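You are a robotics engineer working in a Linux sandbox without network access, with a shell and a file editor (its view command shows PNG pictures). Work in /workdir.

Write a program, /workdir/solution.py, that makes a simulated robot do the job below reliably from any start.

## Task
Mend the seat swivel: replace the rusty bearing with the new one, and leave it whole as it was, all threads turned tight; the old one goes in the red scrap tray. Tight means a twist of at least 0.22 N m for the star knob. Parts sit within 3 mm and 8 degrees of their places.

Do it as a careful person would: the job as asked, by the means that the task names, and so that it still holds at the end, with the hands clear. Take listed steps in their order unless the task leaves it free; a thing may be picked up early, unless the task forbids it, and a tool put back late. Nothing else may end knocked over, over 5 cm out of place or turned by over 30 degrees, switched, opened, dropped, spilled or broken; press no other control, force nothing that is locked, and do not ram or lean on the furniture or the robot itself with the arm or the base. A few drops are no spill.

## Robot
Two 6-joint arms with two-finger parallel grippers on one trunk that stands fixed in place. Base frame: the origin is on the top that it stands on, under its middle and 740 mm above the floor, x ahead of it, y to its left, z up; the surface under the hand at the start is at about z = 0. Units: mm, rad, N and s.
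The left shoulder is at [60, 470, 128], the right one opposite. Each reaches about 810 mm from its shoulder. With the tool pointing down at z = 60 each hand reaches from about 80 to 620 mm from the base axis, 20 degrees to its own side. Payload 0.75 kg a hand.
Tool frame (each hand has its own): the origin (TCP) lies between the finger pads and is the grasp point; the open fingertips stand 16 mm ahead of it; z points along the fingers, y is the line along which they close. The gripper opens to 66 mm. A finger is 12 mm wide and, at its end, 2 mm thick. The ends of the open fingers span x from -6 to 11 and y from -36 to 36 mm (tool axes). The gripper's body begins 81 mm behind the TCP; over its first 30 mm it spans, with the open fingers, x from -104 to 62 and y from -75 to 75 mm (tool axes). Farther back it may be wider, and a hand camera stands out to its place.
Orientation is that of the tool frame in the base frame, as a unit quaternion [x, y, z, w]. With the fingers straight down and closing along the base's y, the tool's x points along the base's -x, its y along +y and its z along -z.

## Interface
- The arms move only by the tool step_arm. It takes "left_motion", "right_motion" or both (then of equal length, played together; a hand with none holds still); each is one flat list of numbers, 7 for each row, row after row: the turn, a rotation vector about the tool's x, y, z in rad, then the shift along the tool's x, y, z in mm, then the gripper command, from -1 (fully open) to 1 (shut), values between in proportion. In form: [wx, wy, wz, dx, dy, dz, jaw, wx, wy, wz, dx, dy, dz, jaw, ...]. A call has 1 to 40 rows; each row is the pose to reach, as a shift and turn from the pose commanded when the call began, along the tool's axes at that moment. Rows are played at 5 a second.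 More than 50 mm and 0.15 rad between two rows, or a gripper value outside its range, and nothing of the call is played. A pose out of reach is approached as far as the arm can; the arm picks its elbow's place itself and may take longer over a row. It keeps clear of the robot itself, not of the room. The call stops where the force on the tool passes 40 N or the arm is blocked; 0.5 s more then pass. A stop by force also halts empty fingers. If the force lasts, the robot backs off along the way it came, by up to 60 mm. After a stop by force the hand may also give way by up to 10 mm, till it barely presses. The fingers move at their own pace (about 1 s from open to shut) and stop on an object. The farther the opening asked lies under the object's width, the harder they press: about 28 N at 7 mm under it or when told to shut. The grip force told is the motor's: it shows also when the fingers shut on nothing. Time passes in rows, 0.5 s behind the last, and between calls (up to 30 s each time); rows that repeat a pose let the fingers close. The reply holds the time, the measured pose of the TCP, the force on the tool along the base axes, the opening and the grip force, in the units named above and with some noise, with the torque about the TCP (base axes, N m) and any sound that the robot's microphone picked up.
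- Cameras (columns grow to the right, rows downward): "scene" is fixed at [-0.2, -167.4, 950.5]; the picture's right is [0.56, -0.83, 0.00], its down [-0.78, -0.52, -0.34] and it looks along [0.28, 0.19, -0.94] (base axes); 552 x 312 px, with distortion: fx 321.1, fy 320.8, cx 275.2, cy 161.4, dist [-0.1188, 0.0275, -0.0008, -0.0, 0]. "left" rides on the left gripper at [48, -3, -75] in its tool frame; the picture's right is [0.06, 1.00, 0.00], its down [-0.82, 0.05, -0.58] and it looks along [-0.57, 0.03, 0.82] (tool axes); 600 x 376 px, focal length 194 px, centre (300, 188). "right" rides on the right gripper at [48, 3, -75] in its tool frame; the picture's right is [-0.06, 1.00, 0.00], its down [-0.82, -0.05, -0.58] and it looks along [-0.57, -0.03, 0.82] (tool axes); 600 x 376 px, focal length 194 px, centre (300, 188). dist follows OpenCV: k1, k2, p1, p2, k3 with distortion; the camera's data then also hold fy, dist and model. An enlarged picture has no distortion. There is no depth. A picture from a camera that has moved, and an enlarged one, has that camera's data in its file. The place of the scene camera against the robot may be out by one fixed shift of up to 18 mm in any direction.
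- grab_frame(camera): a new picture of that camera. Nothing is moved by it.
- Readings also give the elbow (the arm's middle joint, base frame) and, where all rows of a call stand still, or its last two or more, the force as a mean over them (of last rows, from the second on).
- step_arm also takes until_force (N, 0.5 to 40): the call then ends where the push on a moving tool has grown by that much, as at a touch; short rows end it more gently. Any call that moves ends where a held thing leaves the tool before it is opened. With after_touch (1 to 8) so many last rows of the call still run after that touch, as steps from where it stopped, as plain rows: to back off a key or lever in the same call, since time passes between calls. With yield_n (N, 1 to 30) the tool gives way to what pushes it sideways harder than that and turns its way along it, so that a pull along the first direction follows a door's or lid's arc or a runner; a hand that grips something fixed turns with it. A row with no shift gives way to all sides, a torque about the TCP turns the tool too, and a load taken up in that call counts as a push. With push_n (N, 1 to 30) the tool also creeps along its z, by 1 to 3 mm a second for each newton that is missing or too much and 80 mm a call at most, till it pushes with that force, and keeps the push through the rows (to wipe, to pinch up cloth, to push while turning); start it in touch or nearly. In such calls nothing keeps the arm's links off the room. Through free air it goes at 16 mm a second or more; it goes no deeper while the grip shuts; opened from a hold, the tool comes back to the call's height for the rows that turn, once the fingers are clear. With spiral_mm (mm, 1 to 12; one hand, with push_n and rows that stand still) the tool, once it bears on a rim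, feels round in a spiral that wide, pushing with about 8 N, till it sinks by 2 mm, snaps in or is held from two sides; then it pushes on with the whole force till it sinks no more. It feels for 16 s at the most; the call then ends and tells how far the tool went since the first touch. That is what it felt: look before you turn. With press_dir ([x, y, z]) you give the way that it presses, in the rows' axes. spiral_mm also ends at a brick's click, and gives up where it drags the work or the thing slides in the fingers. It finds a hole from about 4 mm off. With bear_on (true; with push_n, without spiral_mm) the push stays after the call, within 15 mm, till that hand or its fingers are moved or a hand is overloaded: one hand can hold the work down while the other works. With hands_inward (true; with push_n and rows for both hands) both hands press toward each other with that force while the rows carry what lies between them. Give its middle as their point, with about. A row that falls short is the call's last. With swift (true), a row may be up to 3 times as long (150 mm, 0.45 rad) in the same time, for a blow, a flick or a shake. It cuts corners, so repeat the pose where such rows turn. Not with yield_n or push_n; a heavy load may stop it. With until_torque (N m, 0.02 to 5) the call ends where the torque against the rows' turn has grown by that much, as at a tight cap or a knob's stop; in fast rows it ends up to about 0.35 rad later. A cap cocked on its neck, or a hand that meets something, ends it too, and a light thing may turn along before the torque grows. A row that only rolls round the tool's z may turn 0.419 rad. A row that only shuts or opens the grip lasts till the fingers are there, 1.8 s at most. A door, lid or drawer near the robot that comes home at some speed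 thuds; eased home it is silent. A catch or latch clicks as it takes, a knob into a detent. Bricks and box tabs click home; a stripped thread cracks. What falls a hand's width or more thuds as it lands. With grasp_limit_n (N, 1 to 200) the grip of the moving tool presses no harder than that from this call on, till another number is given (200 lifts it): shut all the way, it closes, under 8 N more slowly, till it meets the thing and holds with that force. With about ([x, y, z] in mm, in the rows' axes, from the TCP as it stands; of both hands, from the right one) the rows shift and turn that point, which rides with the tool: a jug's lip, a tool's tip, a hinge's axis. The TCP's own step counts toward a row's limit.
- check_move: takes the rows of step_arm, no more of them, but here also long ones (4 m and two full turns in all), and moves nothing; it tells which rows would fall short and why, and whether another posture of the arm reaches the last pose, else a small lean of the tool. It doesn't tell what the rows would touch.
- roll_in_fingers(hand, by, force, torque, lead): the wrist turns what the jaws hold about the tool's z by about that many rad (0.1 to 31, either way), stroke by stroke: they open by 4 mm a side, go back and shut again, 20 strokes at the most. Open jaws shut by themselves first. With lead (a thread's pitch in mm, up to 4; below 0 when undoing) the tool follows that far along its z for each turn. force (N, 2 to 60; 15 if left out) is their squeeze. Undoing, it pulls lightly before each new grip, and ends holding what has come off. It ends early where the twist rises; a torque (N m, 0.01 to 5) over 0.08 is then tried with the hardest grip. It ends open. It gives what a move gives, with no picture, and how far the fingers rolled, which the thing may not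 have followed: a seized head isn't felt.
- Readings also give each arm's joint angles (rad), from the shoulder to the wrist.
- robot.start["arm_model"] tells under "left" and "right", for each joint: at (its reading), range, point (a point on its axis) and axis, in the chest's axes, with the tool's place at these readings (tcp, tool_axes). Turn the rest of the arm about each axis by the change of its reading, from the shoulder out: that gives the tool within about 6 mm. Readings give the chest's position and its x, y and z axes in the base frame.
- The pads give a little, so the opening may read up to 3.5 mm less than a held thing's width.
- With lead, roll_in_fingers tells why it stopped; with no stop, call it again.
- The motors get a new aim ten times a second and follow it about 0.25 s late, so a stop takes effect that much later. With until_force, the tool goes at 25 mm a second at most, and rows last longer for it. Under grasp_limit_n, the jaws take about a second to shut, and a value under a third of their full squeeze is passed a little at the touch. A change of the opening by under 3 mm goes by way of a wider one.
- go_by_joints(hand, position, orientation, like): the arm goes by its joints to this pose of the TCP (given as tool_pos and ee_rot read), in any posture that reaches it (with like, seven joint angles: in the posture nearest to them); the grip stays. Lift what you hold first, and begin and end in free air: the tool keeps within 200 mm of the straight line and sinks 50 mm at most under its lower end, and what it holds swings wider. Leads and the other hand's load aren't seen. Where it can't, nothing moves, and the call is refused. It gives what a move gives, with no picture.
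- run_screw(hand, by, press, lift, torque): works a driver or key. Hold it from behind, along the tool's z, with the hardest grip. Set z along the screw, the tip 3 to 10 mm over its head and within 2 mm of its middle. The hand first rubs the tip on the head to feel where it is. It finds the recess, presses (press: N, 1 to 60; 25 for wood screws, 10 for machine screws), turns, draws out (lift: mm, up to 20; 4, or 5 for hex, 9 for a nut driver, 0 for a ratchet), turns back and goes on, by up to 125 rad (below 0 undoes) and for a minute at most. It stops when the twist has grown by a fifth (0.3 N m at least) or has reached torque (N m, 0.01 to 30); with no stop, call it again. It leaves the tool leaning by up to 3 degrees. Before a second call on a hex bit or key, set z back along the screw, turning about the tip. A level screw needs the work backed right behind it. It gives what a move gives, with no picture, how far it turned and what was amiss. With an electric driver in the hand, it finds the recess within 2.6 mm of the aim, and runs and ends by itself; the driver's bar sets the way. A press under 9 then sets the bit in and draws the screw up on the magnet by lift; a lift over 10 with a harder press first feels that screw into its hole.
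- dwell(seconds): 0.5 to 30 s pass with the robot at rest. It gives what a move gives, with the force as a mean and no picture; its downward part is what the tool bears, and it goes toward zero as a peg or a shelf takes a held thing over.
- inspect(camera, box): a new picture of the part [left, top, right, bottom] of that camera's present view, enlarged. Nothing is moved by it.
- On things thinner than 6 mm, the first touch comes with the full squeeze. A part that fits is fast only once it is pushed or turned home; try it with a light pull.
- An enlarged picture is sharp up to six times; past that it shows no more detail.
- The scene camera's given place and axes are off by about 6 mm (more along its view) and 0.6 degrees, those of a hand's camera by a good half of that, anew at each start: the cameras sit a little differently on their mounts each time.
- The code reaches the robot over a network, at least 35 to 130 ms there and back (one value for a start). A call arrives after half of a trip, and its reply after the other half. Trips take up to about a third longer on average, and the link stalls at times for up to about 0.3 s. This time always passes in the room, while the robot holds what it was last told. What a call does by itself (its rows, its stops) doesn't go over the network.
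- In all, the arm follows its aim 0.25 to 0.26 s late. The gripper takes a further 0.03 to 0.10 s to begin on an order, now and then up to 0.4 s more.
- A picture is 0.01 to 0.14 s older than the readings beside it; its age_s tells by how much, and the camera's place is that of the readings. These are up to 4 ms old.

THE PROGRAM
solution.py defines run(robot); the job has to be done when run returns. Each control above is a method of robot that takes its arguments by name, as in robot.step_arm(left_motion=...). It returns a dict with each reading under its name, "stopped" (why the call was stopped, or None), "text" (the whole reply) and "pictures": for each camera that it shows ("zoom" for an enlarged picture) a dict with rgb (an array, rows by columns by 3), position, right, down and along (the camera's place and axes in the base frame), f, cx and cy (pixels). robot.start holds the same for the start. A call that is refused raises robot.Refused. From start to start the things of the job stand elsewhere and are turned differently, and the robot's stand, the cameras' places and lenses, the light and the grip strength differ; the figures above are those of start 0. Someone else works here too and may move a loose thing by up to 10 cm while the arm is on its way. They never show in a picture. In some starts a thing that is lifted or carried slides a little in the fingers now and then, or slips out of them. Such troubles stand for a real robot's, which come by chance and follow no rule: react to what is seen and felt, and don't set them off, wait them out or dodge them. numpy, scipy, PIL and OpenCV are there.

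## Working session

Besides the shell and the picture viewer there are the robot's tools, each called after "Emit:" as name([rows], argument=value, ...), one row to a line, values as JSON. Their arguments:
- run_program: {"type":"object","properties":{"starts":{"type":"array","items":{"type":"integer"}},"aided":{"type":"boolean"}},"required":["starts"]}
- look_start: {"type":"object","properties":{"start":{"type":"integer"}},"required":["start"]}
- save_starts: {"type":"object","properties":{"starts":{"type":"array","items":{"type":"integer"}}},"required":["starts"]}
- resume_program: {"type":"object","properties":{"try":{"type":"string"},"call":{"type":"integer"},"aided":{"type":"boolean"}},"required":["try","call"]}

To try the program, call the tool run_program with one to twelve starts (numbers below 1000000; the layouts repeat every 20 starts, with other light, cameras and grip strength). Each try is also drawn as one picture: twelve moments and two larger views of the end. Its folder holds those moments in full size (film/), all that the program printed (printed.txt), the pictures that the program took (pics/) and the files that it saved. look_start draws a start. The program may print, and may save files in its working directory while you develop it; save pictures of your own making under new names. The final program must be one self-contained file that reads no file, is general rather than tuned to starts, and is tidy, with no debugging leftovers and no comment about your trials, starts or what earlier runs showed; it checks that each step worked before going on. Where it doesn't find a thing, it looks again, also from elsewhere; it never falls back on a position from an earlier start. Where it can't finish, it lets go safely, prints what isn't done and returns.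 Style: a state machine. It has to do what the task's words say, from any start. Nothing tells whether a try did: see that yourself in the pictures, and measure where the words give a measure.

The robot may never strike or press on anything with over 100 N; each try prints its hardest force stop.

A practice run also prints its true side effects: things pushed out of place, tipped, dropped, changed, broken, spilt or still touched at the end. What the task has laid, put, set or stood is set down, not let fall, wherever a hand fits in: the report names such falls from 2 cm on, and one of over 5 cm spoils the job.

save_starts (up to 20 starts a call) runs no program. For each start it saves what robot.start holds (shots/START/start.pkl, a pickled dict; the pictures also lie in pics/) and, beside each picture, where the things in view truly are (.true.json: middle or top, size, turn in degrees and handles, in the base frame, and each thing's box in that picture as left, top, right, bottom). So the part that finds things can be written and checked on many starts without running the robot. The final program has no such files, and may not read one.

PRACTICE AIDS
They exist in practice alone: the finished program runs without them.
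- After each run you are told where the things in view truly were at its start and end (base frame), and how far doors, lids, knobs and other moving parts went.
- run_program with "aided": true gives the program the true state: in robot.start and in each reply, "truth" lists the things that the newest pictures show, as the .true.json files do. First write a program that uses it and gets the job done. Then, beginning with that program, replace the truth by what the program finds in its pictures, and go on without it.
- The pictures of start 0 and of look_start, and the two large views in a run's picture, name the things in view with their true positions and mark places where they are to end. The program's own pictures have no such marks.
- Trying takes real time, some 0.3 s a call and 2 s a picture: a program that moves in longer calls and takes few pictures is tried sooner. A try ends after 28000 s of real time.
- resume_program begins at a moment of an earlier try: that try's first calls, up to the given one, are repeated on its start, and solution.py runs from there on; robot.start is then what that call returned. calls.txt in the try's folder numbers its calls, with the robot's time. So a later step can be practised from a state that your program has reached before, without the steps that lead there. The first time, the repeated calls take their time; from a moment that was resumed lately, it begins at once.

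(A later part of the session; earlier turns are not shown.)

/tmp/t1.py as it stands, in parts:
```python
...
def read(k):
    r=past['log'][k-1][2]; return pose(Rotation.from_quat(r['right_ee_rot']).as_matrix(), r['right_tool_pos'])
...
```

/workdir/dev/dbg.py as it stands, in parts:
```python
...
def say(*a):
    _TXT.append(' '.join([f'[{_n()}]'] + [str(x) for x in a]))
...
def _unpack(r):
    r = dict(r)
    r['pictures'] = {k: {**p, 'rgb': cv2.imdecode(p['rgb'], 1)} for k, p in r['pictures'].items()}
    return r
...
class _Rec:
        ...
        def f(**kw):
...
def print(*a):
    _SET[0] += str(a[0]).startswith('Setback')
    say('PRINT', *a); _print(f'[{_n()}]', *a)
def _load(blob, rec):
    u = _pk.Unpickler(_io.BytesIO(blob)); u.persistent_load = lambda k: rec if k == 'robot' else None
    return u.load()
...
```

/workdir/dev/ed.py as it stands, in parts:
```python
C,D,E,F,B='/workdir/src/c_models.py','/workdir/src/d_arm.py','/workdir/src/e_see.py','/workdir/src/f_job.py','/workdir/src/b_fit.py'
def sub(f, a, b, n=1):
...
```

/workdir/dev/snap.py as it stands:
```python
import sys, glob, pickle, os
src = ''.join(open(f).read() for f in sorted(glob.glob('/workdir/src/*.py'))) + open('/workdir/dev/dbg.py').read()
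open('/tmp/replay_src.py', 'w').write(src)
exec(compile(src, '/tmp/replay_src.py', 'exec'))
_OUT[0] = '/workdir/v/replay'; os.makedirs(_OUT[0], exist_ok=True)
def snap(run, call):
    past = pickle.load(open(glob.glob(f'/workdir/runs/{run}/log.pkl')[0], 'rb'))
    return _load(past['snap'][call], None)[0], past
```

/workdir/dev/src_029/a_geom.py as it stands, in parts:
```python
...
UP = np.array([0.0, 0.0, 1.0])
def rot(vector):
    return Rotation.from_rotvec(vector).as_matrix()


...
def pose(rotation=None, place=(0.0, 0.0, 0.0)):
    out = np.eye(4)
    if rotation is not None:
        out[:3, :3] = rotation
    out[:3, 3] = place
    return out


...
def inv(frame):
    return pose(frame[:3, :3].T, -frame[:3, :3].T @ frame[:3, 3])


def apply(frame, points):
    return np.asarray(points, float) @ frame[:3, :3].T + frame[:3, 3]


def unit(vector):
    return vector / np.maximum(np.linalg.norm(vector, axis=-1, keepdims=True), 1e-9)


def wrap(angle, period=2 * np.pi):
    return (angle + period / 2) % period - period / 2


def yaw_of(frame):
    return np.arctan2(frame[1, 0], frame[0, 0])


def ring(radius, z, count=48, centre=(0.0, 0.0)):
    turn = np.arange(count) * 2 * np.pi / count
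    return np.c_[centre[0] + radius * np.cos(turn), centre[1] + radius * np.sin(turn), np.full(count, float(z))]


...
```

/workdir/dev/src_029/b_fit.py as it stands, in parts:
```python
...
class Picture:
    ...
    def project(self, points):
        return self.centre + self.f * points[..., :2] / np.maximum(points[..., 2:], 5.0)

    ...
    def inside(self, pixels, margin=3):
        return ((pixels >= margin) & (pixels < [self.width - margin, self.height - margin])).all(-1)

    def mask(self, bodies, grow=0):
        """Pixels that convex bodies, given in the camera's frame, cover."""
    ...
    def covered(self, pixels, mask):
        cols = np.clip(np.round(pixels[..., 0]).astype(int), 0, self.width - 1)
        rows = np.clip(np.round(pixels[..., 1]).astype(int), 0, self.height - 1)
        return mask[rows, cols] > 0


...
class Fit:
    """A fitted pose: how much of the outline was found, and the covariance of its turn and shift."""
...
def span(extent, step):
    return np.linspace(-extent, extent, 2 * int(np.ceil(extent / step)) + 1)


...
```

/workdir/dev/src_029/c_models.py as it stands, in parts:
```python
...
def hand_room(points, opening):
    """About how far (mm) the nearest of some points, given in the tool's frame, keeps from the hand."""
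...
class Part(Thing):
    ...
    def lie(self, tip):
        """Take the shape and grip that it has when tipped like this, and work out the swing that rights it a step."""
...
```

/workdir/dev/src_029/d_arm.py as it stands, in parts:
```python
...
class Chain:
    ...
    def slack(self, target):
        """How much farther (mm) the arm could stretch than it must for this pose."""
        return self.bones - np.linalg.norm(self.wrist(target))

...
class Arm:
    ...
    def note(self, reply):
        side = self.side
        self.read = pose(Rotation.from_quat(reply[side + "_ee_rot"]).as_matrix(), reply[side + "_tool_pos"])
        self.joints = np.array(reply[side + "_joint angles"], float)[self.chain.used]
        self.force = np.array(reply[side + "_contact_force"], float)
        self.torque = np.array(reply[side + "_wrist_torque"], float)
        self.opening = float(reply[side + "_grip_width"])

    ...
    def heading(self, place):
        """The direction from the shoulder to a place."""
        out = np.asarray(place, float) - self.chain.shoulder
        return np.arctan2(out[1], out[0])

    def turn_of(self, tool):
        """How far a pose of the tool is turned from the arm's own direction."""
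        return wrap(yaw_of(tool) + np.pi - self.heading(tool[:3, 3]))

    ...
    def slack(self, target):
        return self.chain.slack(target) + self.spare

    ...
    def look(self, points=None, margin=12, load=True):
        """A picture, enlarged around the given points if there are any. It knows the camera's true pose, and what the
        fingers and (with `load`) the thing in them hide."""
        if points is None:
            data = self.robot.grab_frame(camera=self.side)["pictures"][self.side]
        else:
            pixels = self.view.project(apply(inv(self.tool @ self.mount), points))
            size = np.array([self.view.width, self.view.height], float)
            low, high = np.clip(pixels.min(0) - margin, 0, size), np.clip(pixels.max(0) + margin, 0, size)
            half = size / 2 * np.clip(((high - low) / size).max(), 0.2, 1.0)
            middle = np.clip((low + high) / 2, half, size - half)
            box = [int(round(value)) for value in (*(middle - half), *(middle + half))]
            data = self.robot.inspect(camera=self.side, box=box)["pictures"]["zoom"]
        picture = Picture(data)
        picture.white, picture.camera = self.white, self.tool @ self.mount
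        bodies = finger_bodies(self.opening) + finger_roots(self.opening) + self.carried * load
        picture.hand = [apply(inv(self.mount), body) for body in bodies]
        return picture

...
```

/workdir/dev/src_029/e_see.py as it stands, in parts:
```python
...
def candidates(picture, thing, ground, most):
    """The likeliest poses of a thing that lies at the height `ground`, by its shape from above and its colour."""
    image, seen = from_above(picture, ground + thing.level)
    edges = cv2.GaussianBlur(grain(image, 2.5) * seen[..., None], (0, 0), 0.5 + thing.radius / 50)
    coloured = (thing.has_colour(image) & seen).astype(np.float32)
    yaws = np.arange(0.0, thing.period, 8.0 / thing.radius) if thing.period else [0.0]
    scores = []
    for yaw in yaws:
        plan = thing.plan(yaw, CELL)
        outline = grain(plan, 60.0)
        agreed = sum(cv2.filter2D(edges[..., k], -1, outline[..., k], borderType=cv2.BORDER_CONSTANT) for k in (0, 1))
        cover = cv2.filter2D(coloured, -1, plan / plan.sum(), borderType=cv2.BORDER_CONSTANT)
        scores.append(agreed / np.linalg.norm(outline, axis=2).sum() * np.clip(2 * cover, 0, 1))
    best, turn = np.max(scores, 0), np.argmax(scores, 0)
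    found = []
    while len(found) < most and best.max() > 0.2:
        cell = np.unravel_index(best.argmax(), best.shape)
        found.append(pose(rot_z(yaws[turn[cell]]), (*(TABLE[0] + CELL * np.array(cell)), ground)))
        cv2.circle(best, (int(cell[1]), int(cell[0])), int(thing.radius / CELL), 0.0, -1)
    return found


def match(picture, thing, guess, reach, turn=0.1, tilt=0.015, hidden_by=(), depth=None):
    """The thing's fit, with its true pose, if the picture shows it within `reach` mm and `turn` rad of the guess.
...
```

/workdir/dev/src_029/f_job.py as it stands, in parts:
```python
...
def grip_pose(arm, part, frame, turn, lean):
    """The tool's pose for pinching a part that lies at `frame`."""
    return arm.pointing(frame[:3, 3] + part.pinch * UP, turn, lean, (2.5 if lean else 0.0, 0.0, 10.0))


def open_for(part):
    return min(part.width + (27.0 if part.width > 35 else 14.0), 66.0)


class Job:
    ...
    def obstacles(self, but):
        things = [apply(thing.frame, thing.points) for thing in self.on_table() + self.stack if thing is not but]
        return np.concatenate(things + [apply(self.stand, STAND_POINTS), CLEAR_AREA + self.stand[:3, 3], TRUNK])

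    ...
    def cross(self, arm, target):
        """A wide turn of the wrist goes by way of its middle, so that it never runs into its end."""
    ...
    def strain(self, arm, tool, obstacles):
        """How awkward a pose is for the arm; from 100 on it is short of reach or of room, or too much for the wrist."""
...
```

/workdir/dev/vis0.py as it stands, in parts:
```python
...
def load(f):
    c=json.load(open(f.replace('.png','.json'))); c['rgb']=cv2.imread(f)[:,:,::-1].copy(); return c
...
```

View /workdir/v/m1.png

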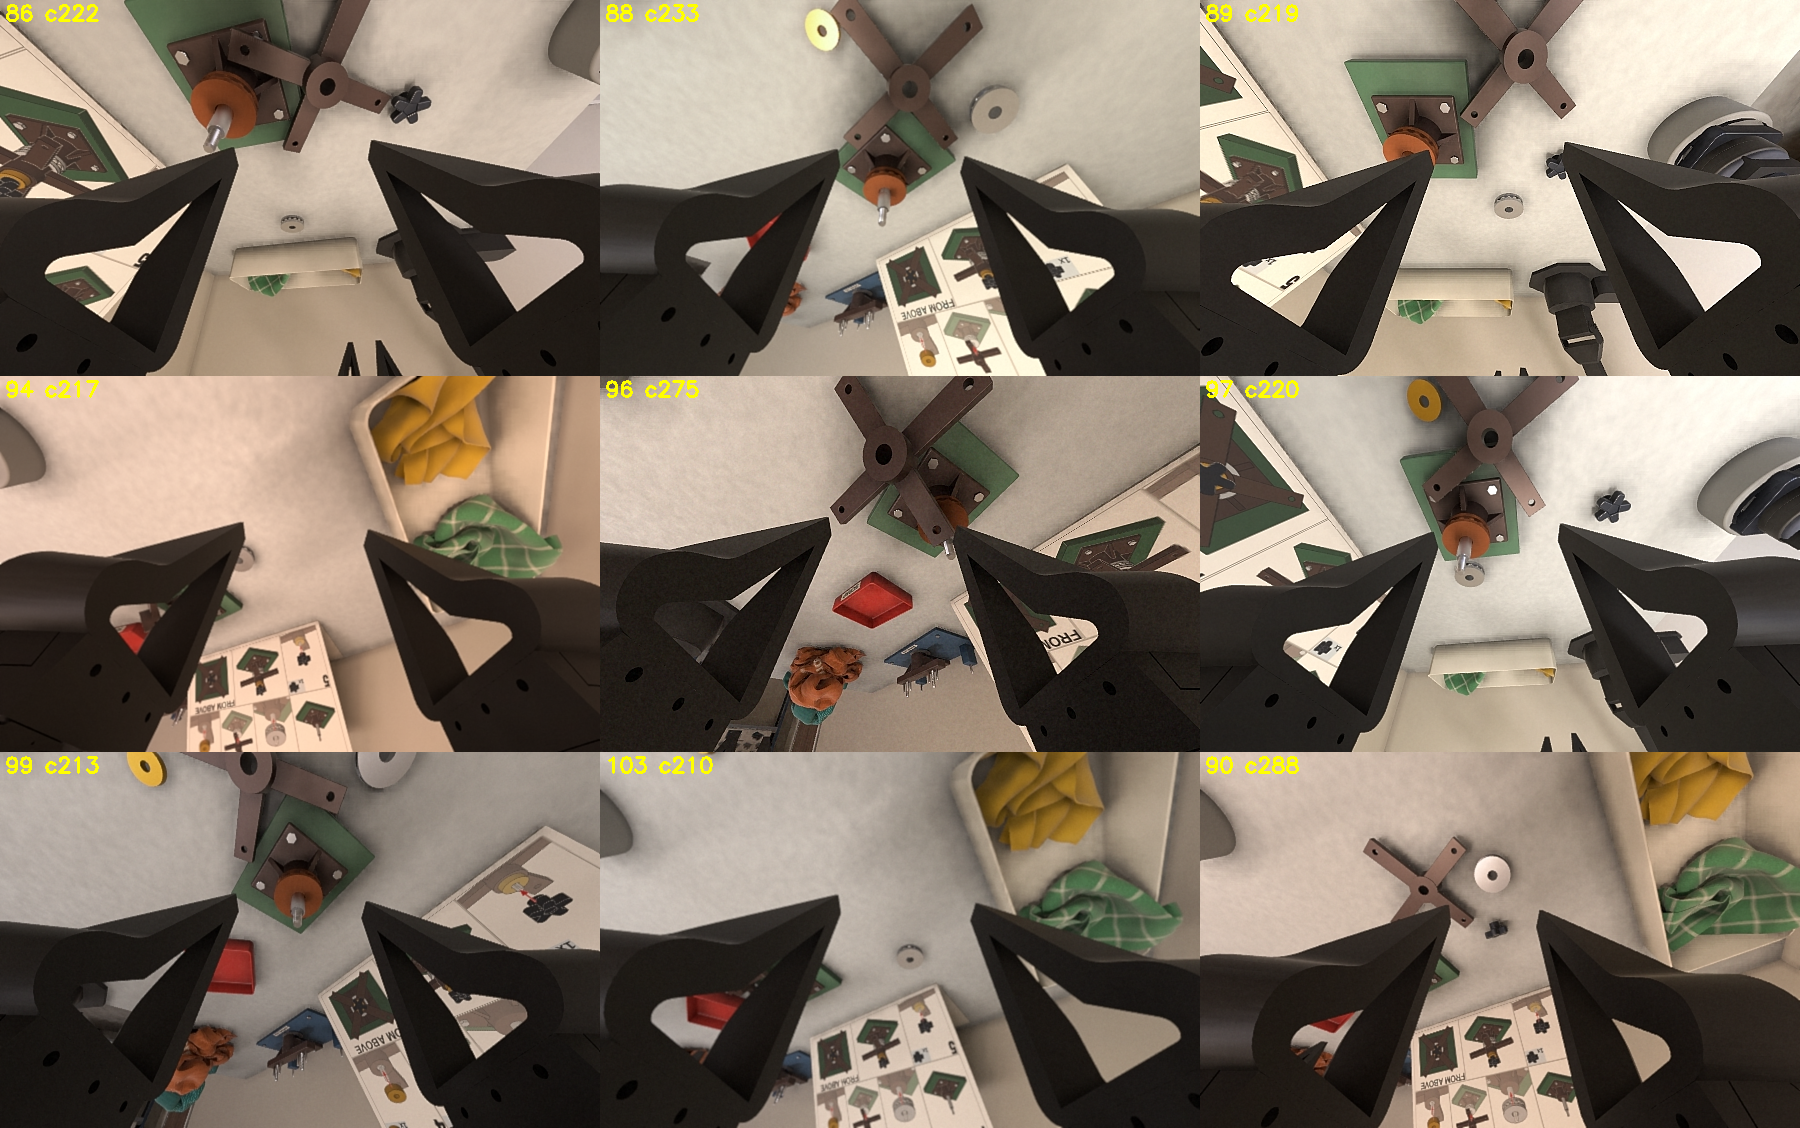

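```bash
cd /workdir; awk -F'[][]' '$2>=243 && $2<=256' runs/030_start87/say.txt | cut -c1-220; grep -n "tray.*see\|see scrap" runs/030_start87/say.txt | cut -c1-200; echo; awk -F'[][]' '$2>=250 && $2<=300' runs/030_start90/say.txt | cut -c1-200 | grep -v "=0\.[0-4]"; ls runs/030_start87/f02[45]*
```

```text
[243]   see stand 367/367=1.00
[243] sight right innov [ 0.27 -0.13 -0.02] [-0.15 -0.4  -0.07] left [-0.3  -0.5  -0.03] J6 -0.03
[243] STATE carry rusty bearing tray right t 361.9
[246]   >> step_arm {} None | heard: thud
[247] PRINT DROP rusty bearing -79 [  13. -160.  146.]
[247] PRINT Setback: dropped
[247] STATE recover rusty bearing tray right t 368.0
[248] STATE take_stock rusty bearing tray right t 369.3
[249]   see rusty bearing 67/249=0.27 z -7.7 tint [0.1  0.02] off [13.49  2.95 -7.7 ] [0.   0.03 0.  ]
[249]   see rusty bearing tip1.6 59/147=0.40 z 0.1 tint [0.59 0.56] off [14.53 -3.39  0.08] [ -0.91  -2.43 -28.75]
[251]   see rusty bearing 274/275=1.00 z 1.6 tint [0.6  0.56] off [-0.53 -0.06  1.61] [-0.27  0.16  0.  ]
[251] STATE choose rusty bearing tray right t 369.3
[251] plan new bearing post strain 3.2 left (np.float64(0.14), np.float64(0.0))
[251] STATE approach new bearing post left t 369.3
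[256]   see new bearing 281/288=0.98 z 7.9 tint [0.06 0.04] off [ 1.95 -5.82 -0.41] [1.86 2.35 0.  ]
18:[26]   see scrap tray 120/179=0.67 z -18.2 tint [1.1  0.13] off [-36.09   8.11 -18.2 ] [ 0.86 -1.55 -0.64]

[250] PRINT DROP brass collar 71 [-61.  36. 139.]
[250] PRINT Setback: dropped
[250] STATE recover brass collar table left t 347.0
[251] STATE take_stock brass collar table left t 348.2
[256]   see brass collar tip1.6 106/112=0.95 z -0.0 tint [0.24 0.98] off [-6.45  5.71 -0.02] [ 0.53  0.27 -3.64]
[256] STATE choose brass collar table left t 348.2
[256] plan brass collar table strain inf left False
[256] plan rusty bearing tray strain 44.0 right (np.float64(0.36), np.float64(0.0))
[256] STATE approach rusty bearing tray right t 348.2
[261]   see stand 507/515=0.98
[261] sight right innov [ 0.12  0.07 -0.13] [-0.27 -1.13  0.29] left [-0.   -0.01  0.  ] J6 -0.01
[262]   see rusty bearing 304/325=0.94 z 56.4 tint [0.57 0.54] off [ 0.45 -0.37  0.39] [-0.31  0.14  0.  ]
[264]   see stand 414/426=0.97
[264] sight right innov [-0.09 -0.04 -0.09] [ 0.73  0.53 -0.05] left [ 0.03  0.02 -0.  ] J6 -0.01
[265]   see rusty bearing 310/342=0.91 z 57.0 tint [0.58 0.54] off [-0.24  0.67  0.63] [-0.17  0.3  -0.  ]
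[265] STATE grasp rusty bearing tray right t 361.4
[267] settle 1 [-0.14 -0.11 -0.01] [ 0.38 -0.05  0.74] push 3.3
[268] shut rusty bearing 51.5 [-0.35  0.61 -0.7 ]
[268] STATE lift rusty bearing tray right t 366.6
[271]   see rusty bearing 246/259=0.95 z 137.2 tint [0.58 0.55] off [ 0.54 -0.5  -1.08] [ 0.02 -0.1   0.  ]
[272]   see stand 411/414=0.99
[272] sight right innov [ 0.17 -0.02  0.02] [ 0.15  0.12 -0.05] left [-0.06 -0.15 -0.03] J6 -0.01
[272] STATE carry rusty bearing tray right t 370.6
[275]   >> step_arm {} None | heard: thud
[276] PRINT DROP rusty bearing 58 [-10. -57. 154.]
[276] PRINT Setback: dropped
[276] STATE recover rusty bearing tray right t 377.4
[277] STATE take_stock rusty bearing tray right t 378.6
[280]   see stand 431/450=0.96
[280] sight right innov [ 0.05 -0.13  0.03] [0.09 0.48 0.51] left [-0.03  0.02  0.17] J6 0.0
[292]   see rusty bearing 160/300=0.53 z 9.5 tint [0.58 0.56] off [14.94 14.64  9.54] [-1.55  0.78  0.  ]
[298]   see rusty bearing tip1.6 86/125=0.69 z -2.6 tint [0.57 0.51] off [-8.37 -7.3  -2.56] [-3.99 10.97 39.56]
[299]   see rusty bearing tip1.6 83/125=0.66 z -2.0 tint [0.57 0.51] off [-10.63  -2.18  -1.95] [  4.65 -10.4   51.66]
[300]   see rusty bearing tip1.6 84/124=0.68 z -3.7 tint [0.58 0.52] off [18.    6.07 -3.73] [ 9.09 -9.75 82.54]
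runs/030_start87/f0242_053_rusty_bearing.jpg
runs/030_start87/f0243_054_stand.jpg
runs/030_start87/f0249_055_rusty_bearing.jpg
runs/030_start87/f0249_056_rusty_bearing_tip1.6.jpg
runs/030_start87/f0251_057_rusty_bearing.jpg
runs/030_start87/f0256_058_new_bearing.jpg
runs/030_start87/f0258_059_new_bearing.jpg
```

```bash
cd /workdir; cat > /tmp/p1.py <<'E'
exec(open('/workdir/dev/snap.py').read())
(job,name),past=_load(pickle.load(open('/workdir/runs/030_start90/log.pkl','rb'))['snap'][256],None),None
part=job.part=job.collar; job.bound='table'
print(part.frame[:3,3], np.degrees(yaw_of(part.frame)), job.stand[:3,3], np.degrees(yaw_of(job.stand)))
obs=job.obstacles(part)
for arm in job.arms:
    turns = wrap(yaw_of(part.frame) - arm.heading(part.frame[:3, 3]), np.pi) + np.pi * span(1, 1)
    for lean in part.leans:
        for turn in turns:
            tool=grip_pose(arm,part,part.frame,turn,lean)
            if abs(arm.turn_of(tool))<2.4: print(arm.side, round(lean,2), round(turn,2), 'strain',round(job.strain(arm,tool,obs),1),'room',round(hand_room(apply(inv(tool),obs),open_for(part)),1),'slack',round(arm.slack(tool)))
E
python /tmp/p1.py; grep -n "STEEP" src/*.py; python - <<'E'
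import pickle
s=pickle.load(open('/workdir/runs/030_start90/log.pkl','rb'))['start']
m=s['arm_model']['left']
for k in range(7): print(m['at'][k], m['range'][k], m['point'][k], m['axis'][k])
print(m['tcp'])
E
```

```text
[0] [276.55  22.21  -0.02] -3.634432051800774 [345.63  44.47  -0.  ] -0.807741057174102
[0] left 0.0 -2.08 strain 178.8 room -9.5 slack 96
[0] left 0.0 1.06 strain 206.3 room -20.0 slack 96
[0] left 0.0 4.2 strain 178.8 room -9.5 slack 96
[0] left 0.25 -2.08 strain 254.5 room -32.1 slack 71
[0] left 0.25 1.06 strain 149.2 room -1.0 slack 119
[0] left 0.25 4.2 strain 254.5 room -32.1 slack 71
[0] left -0.25 -2.08 strain 151.2 room -0.3 slack 121
[0] left -0.25 1.06 strain 259.3 room -34.4 slack 69
[0] left -0.25 4.2 strain 151.2 room -0.3 slack 121
[0] left 0.87 -2.08 strain 313.9 room -40.1 slack 10
[0] left 0.87 1.06 strain 206.2 room -20.0 slack 160
[0] left 0.87 4.2 strain 313.9 room -40.1 slack 10
[0] left -0.7 -2.08 strain 195.7 room -15.1 slack 154
[0] left -0.7 1.06 strain 333.2 room -50.0 slack 23
[0] left -0.7 4.2 strain 195.7 room -15.1 slack 154
[0] right 0.0 -4.36 strain 189.4 room -9.5 slack 67
[0] right 0.0 -1.22 strain 218.2 room -20.0 slack 67
[0] right 0.0 1.92 strain 189.4 room -9.5 slack 67
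[0] right 0.25 -4.36 strain 269.5 room -32.1 slack 50
[0] right 0.25 -1.22 strain 149.9 room -1.0 slack 83
[0] right 0.25 1.92 strain 269.5 room -32.1 slack 50
[0] right -0.25 -4.36 strain 150.5 room -0.3 slack 85
[0] right -0.25 -1.22 strain 275.0 room -34.4 slack 48
[0] right -0.25 1.92 strain 150.5 room -0.3 slack 85
[0] right 0.87 -4.36 strain 318.9 room -40.1 slack 2
[0] right 0.87 -1.22 strain 206.9 room -20.0 slack 108
[0] right 0.87 1.92 strain 318.9 room -40.1 slack 2
[0] right -0.7 -4.36 strain 195.0 room -15.1 slack 104
[0] right -0.7 -1.22 strain 341.4 room -50.0 slack 13
[0] right -0.7 1.92 strain 195.0 room -15.1 slack 104
src/f_job.py:9:STEEP = 0.6
src/f_job.py:297:        wrung = abs(turn) > 2.3 or lean > 0.92 or lean > STEEP and abs(np.cos(turn)) > 0.6
src/f_job.py:342:            sideways = part.tip or lean_of(inv(held)) > STEEP
0.86429 [-3.05433, 3.05433] [60.0, 470.0, -48.0] [0.0, 0.0, -1.0]
0.05288 [-1.81514, 1.22173] [60.0, 470.0, 0.0] [0.7607, 0.6491, 0.0]
0.0 [0.0, 0.0] [60.0, 470.0, 0.0] [0.0, 0.0, 0.0]
1.3172 [0.03491, 3.10669] [108.9, 412.7, 296.5] [0.7607, 0.6491, 0.0]
0.00105 [-3.05433, 3.05433] [236.1, 263.6, 336.4] [-0.6361, 0.7454, -0.1995]
1.78477 [-1.8326, 2.19911] [299.7, 189.1, 356.3] [0.7608, 0.649, -0.001]
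0.86097 [-3.05433, 3.05433] [298.7, 190.1, 251.6] [0.0093, -0.0093, 0.9999]
[297.9, 191.0, 156.6]
```

```bash
cd /workdir; cat > dev/lean_set.py <<'E'
exec(open('/workdir/dev/snap.py').read())
TRUE={86:('spider',(265,-1,28)),88:('spider',(292,130,30)),89:('spider',(234,-91,22)),94:('spider',(298,-46,72)),96:('spider',(272,63,60)),97:('spider',(309,-95,31)),99:('spider',(255,101,26)),103:('spider',(285,-93,31)),90:('old',(340,-51,20))}
def cases(s, most=6):
    d=f'/workdir/runs/030_start{s}'
    P=pickle.load(open(d+'/log.pkl','rb')); L=P['log']
    n=[int(l[1:l.index(']')]) for l in open(d+'/say.txt') if 'PRINT DROP' in l][-1]
    k0=min(k for k in P['snap'] if k>n+3)
    job,_=_load(P['snap'][k0],None)
    part=getattr(job,TRUE[s][0]); part.lie(0.0)
    true=job.stand[:3,3]+np.array(TRUE[s][1])-[349,39 if TRUE[s][1][1]>40 or s==90 else -11,0]
    out=[]
    for k in range(n,len(L)):
        name,kw,r=L[k]
        if 'left_tool_pos' in r:
            for a in job.arms: a.note(r)
        if name=='grab_frame':
            arm=job.arms[kw['camera']=='right']
            class R:
                def grab_frame(s,camera): return _unpack(r)
            arm.robot=R(); arm.carried=[]
            pic=arm.look()
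            px=pic.project(apply(inv(pic.camera),true))
            if pic.inside(px,10) and not pic.covered(px,pic.mask(pic.hand,4)) and all(np.abs(pic.camera-o.camera).max()>5 for _,o in out): out.append((k+1,pic))
    return job,part,true,out[:most]
E
cat > /tmp/p2.py <<'E'
exec(open('/workdir/dev/lean_set.py').read())
import time
for s in TRUE:
    job,part,true,pics=cases(s)
    for k,pic in pics:
        eye=pic.camera[:3,3]; ray=unit(true-eye)
        res=[]
        for ground in (0.0,20.0,50.0):
            c=candidates(pic,part,ground,3)
            res.append([int(np.linalg.norm(np.cross(g[:3,3]+part.level*UP-eye,ray))) for g in c])
        print(s,k,'dist',int(np.linalg.norm(true-eye)),'obl',int(np.degrees(np.arccos(-ray[2]))),res)
E
python /tmp/p2.py
```

```text
[0] 86 222 dist 213 obl 22 [[4], [3], [1]]
[0] 86 234 dist 244 obl 23 [[3], [2], [1]]
[0] 86 239 dist 319 obl 41 [[16], [2], [1]]
[0] 86 246 dist 332 obl 43 [[], [], []]
[0] 86 252 dist 260 obl 23 [[0], [0], [1]]
[0] 86 259 dist 267 obl 25 [[4], [4], [1]]
[0] 88 233 dist 221 obl 14 [[4], [3], [4]]
[0] 88 243 dist 226 obl 1 [[5], [], []]
[0] 88 250 dist 260 obl 24 [[6], [3], [4]]
[0] 88 257 dist 423 obl 56 [[], [], []]
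[0] 88 269 dist 326 obl 43 [[1], [3], [5]]
[0] 88 276 dist 289 obl 34 [[25], [6], [4]]
[0] 89 219 dist 223 obl 8 [[5], [6], [5]]
[0] 89 235 dist 270 obl 25 [[4], [2], [3]]
[0] 89 254 dist 304 obl 36 [[8], [7], [9]]
[0] 89 261 dist 316 obl 39 [[4], [4], [5]]
[0] 89 268 dist 464 obl 58 [[15], [12], []]
[0] 89 275 dist 306 obl 37 [[5], [5], [5]]
[0] 94 219 dist 191 obl 15 [[], [], []]
[0] 94 223 dist 273 obl 44 [[], [], []]
[0] 94 229 dist 344 obl 54 [[], [], []]
[0] 94 235 dist 231 obl 31 [[], [], []]
[0] 94 241 dist 264 obl 40 [[], [], []]
[0] 94 247 dist 313 obl 51 [[], [], []]
[0] 96 275 dist 194 obl 16 [[], [], []]
[0] 96 284 dist 208 obl 17 [[], [5], []]
[0] 96 290 dist 269 obl 38 [[], [], []]
[0] 96 296 dist 351 obl 53 [[], [], []]
[0] 96 302 dist 228 obl 22 [[], [1], [2]]
[0] 96 308 dist 265 obl 38 [[], [], []]
[0] 97 220 dist 218 obl 11 [[0], [0], [1]]
[0] 97 232 dist 227 obl 5 [[], [3], []]
[0] 97 236 dist 285 obl 33 [[11], [12], [7]]
[0] 97 243 dist 402 obl 53 [[], [], []]
[0] 97 249 dist 274 obl 29 [[], [], []]
[0] 97 255 dist 320 obl 41 [[18], [], []]
[0] 99 213 dist 234 obl 9 [[2], [1], []]
[0] 99 220 dist 270 obl 26 [[5], [3], [5]]
[0] 99 239 dist 309 obl 38 [[6], [4], [4]]
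[0] 99 246 dist 311 obl 38 [[12], [9], [9]]
[0] 99 259 dist 311 obl 38 [[6], [6], [7]]
[0] 99 266 dist 448 obl 57 [[4], [4], [3]]
[0] 103 212 dist 225 obl 1 [[], [2], []]
[0] 103 216 dist 277 obl 30 [[10], [1], [1]]
[0] 103 223 dist 389 obl 52 [[], [], []]
[0] 103 229 dist 260 obl 23 [[1], [1], [0]]
[0] 103 236 dist 301 obl 39 [[8], [9], [9]]
[0] 103 243 dist 311 obl 40 [[18], [15], [2]]
[0] 90 290 dist 240 obl 9 [[3], [1], [6]]
[0] 90 297 dist 324 obl 40 [[1], [2], [2]]
[0] 90 306 dist 379 obl 50 [[5], [4, 298, 283], [7, 275]]
[0] 90 315 dist 295 obl 32 [[3], [2], [1]]
[0] 90 324 dist 312 obl 39 [[1], [394, 2, 346], [346, 297, 402]]
```

```bash
cd /workdir; cat > /tmp/p3.py <<'E'
exec(open('/workdir/dev/lean_set.py').read())
import time
def slants(part, guess, eye):
    middle = apply(guess, part.level * UP)
    for tilt, count in ((0.3, 6), (0.6, 10), (0.9, 12)):
        for way in ring(tilt, 0, count):
            turn = rot(way) @ guess[:3, :3]
            z = part.level * turn[2, 2] - (part.points @ turn[2]).min()
            yield pose(turn, eye + (middle - eye) * (z - eye[2]) / (middle[2] - eye[2]) - part.level * turn[:, 2])
import __main__
src2=open('/workdir/src/e_see.py').read().replace('best.max() > 0.2','best.max() > 0.1'); exec(src2)
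_show=show
LAST=[]
def show(name,pic,fit,*a): LAST.append(fit)
ims=[]
for s in TRUE:
    job,part,true,pics=cases(s)
    for k,pic in pics[:3]:
        eye=pic.camera[:3,3]; ray=unit(true-eye); t0=time.time()
        c=candidates(pic,part,20.0,2)
        offs=[int(np.linalg.norm(np.cross(g[:3,3]+part.level*UP-eye,ray))) for g in c]
        if not c: print(s,k,'none'); continue
        g=c[int(np.argmin(offs))]
        LAST.clear()
        for h in slants(part,g,eye): match(pic,part,h,12,0.15,0.2,depth=20)
        sh=np.array([f.share for f in LAST]); f=max(LAST,key=Fit.merit); fr=pic.camera@f.frame
        print(s,k,offs,'best %.2f'%f.share,f.found,'n>',(sh>f.share-0.05).sum(),'med %.2f'%np.median(sh),'err',apply(fr,part.height/2*UP)-true,'tilt %.2f'%np.arccos(fr[2,2]),'low %.1f'%apply(fr,part.points)[:,2].min(),'%.1fs'%(time.time()-t0))
        if k==pics[0][0]:
            im=pic.rgb.astype(np.uint8)[:,:,::-1].copy()
            for q,h in zip(*f.marks[:2]): cv2.circle(im,tuple(int(v) for v in np.round(q)),1,(0,255,255) if h else (0,0,255),-1)
            cv2.putText(im,str(s),(5,20),0,.7,(0,255,255),2); ims.append(im[:260,100:500])
cv2.imwrite('/workdir/v/m1.png',np.vstack([np.hstack(ims[i:i+3]) for i in (0,3,6)]))
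E
python /tmp/p3.py
```

```text
[0] 86 222 [3] best 0.95 229 n> 4 med 0.56 err [-0.32 -0.1   0.  ] tilt 0.22 low -0.3 7.3s
[0] 86 234 [2] best 0.93 201 n> 4 med 0.54 err [-1.73 -0.37 -0.19] tilt 0.21 low -0.0 6.5s
[0] 86 239 [2] best 0.92 140 n> 1 med 0.63 err [-1.43 -1.35  1.42] tilt 0.22 low 0.7 4.9s
[0] 88 233 [3] best 0.97 264 n> 3 med 0.58 err [2.15 1.56 1.1 ] tilt 0.20 low 2.2 7.3s
[0] 88 243 [0] best 0.97 154 n> 6 med 0.63 err [1.79 2.42 2.07] tilt 0.20 low 3.1 5.9s
[0] 88 250 [3, 76] best 0.97 225 n> 2 med 0.57 err [1.79 2.19 2.13] tilt 0.21 low 3.0 6.4s
[0] 89 219 [6, 91] best 0.98 199 n> 4 med 0.64 err [-3.87  3.43  1.43] tilt 0.15 low 0.5 6.5s
[0] 89 235 [2] best 0.93 211 n> 2 med 0.63 err [-3.95  3.03  3.09] tilt 0.15 low 2.1 6.5s
[0] 89 254 [7, 82] best 0.94 182 n> 3 med 0.55 err [-2.02  5.16 -1.07] tilt 0.15 low -1.6 6.2s
[0] 94 219 [17] best 0.93 257 n> 1 med 0.46 err [-0.86  2.46 -1.67] tilt 0.84 low -0.9 7.1s
[0] 94 223 [24, 86] best 0.71 137 n> 3 med 0.53 err [ 1.84  6.11 -4.95] tilt 0.95 low -9.2 3.7s
[0] 94 229 [10, 65] best 0.71 108 n> 6 med 0.57 err [ 22.84   6.87 -19.67] tilt 0.71 low -10.9 2.3s
[0] 96 275 [7] best 0.96 260 n> 2 med 0.65 err [1.89 2.77 1.72] tilt 0.64 low 1.8 7.1s
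[0] 96 284 [5] best 0.93 230 n> 2 med 0.64 err [0.8 5.1 1. ] tilt 0.64 low 0.7 6.8s
[0] 96 290 [39, 101] best 0.74 162 n> 3 med 0.64 err [ 9.01 20.96  0.01] tilt 0.68 low 4.8 6.2s
[0] 97 220 [0] best 0.98 224 n> 3 med 0.59 err [-0.17 -0.22  1.67] tilt 0.25 low 1.7 6.7s
[0] 97 232 [3] best 0.96 183 n> 3 med 0.60 err [-1.02 -1.54  1.35] tilt 0.24 low 1.7 6.4s
[0] 97 236 [12] best 0.97 201 n> 3 med 0.61 err [-1.09 -0.2   3.45] tilt 0.24 low 3.6 6.4s
[0] 99 213 [1] best 0.92 151 n> 4 med 0.68 err [-0.25 -2.84 -2.62] tilt 0.17 low -2.3 6.0s
[0] 99 220 [3] best 0.90 201 n> 3 med 0.62 err [-1.78 -0.08  1.5 ] tilt 0.15 low 2.7 6.6s
[0] 99 239 [4] best 0.99 186 n> 2 med 0.64 err [-0.99 -3.05 -0.06] tilt 0.16 low 1.2 6.6s
[0] 103 212 [2] best 0.97 161 n> 4 med 0.62 err [-0.6   1.19 -0.98] tilt 0.29 low -0.6 6.2s
[0] 103 216 [1, 77] best 0.93 201 n> 5 med 0.62 err [-0.98  0.92  1.45] tilt 0.28 low 2.5 6.6s
[0] 103 223 [2] best 0.83 85 n> 2 med 0.59 err [-1.38 38.36 33.24] tilt 0.59 low 7.4 2.5s
[0] 90 290 [1] best 0.97 77 n> 11 med 0.74 err [-1.8  -0.53 -1.93] tilt 0.50 low -1.3 0.8s
[0] 90 297 [2, 32] best 0.96 47 n> 8 med 0.78 err [-2.98 -1.92  4.13] tilt 0.51 low 4.4 0.6s
[0] 90 306 [4, 298] best 0.90 35 n> 1 med 0.65 err [-1.86 14.86  4.15] tilt 0.72 low 1.1 0.6s
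```

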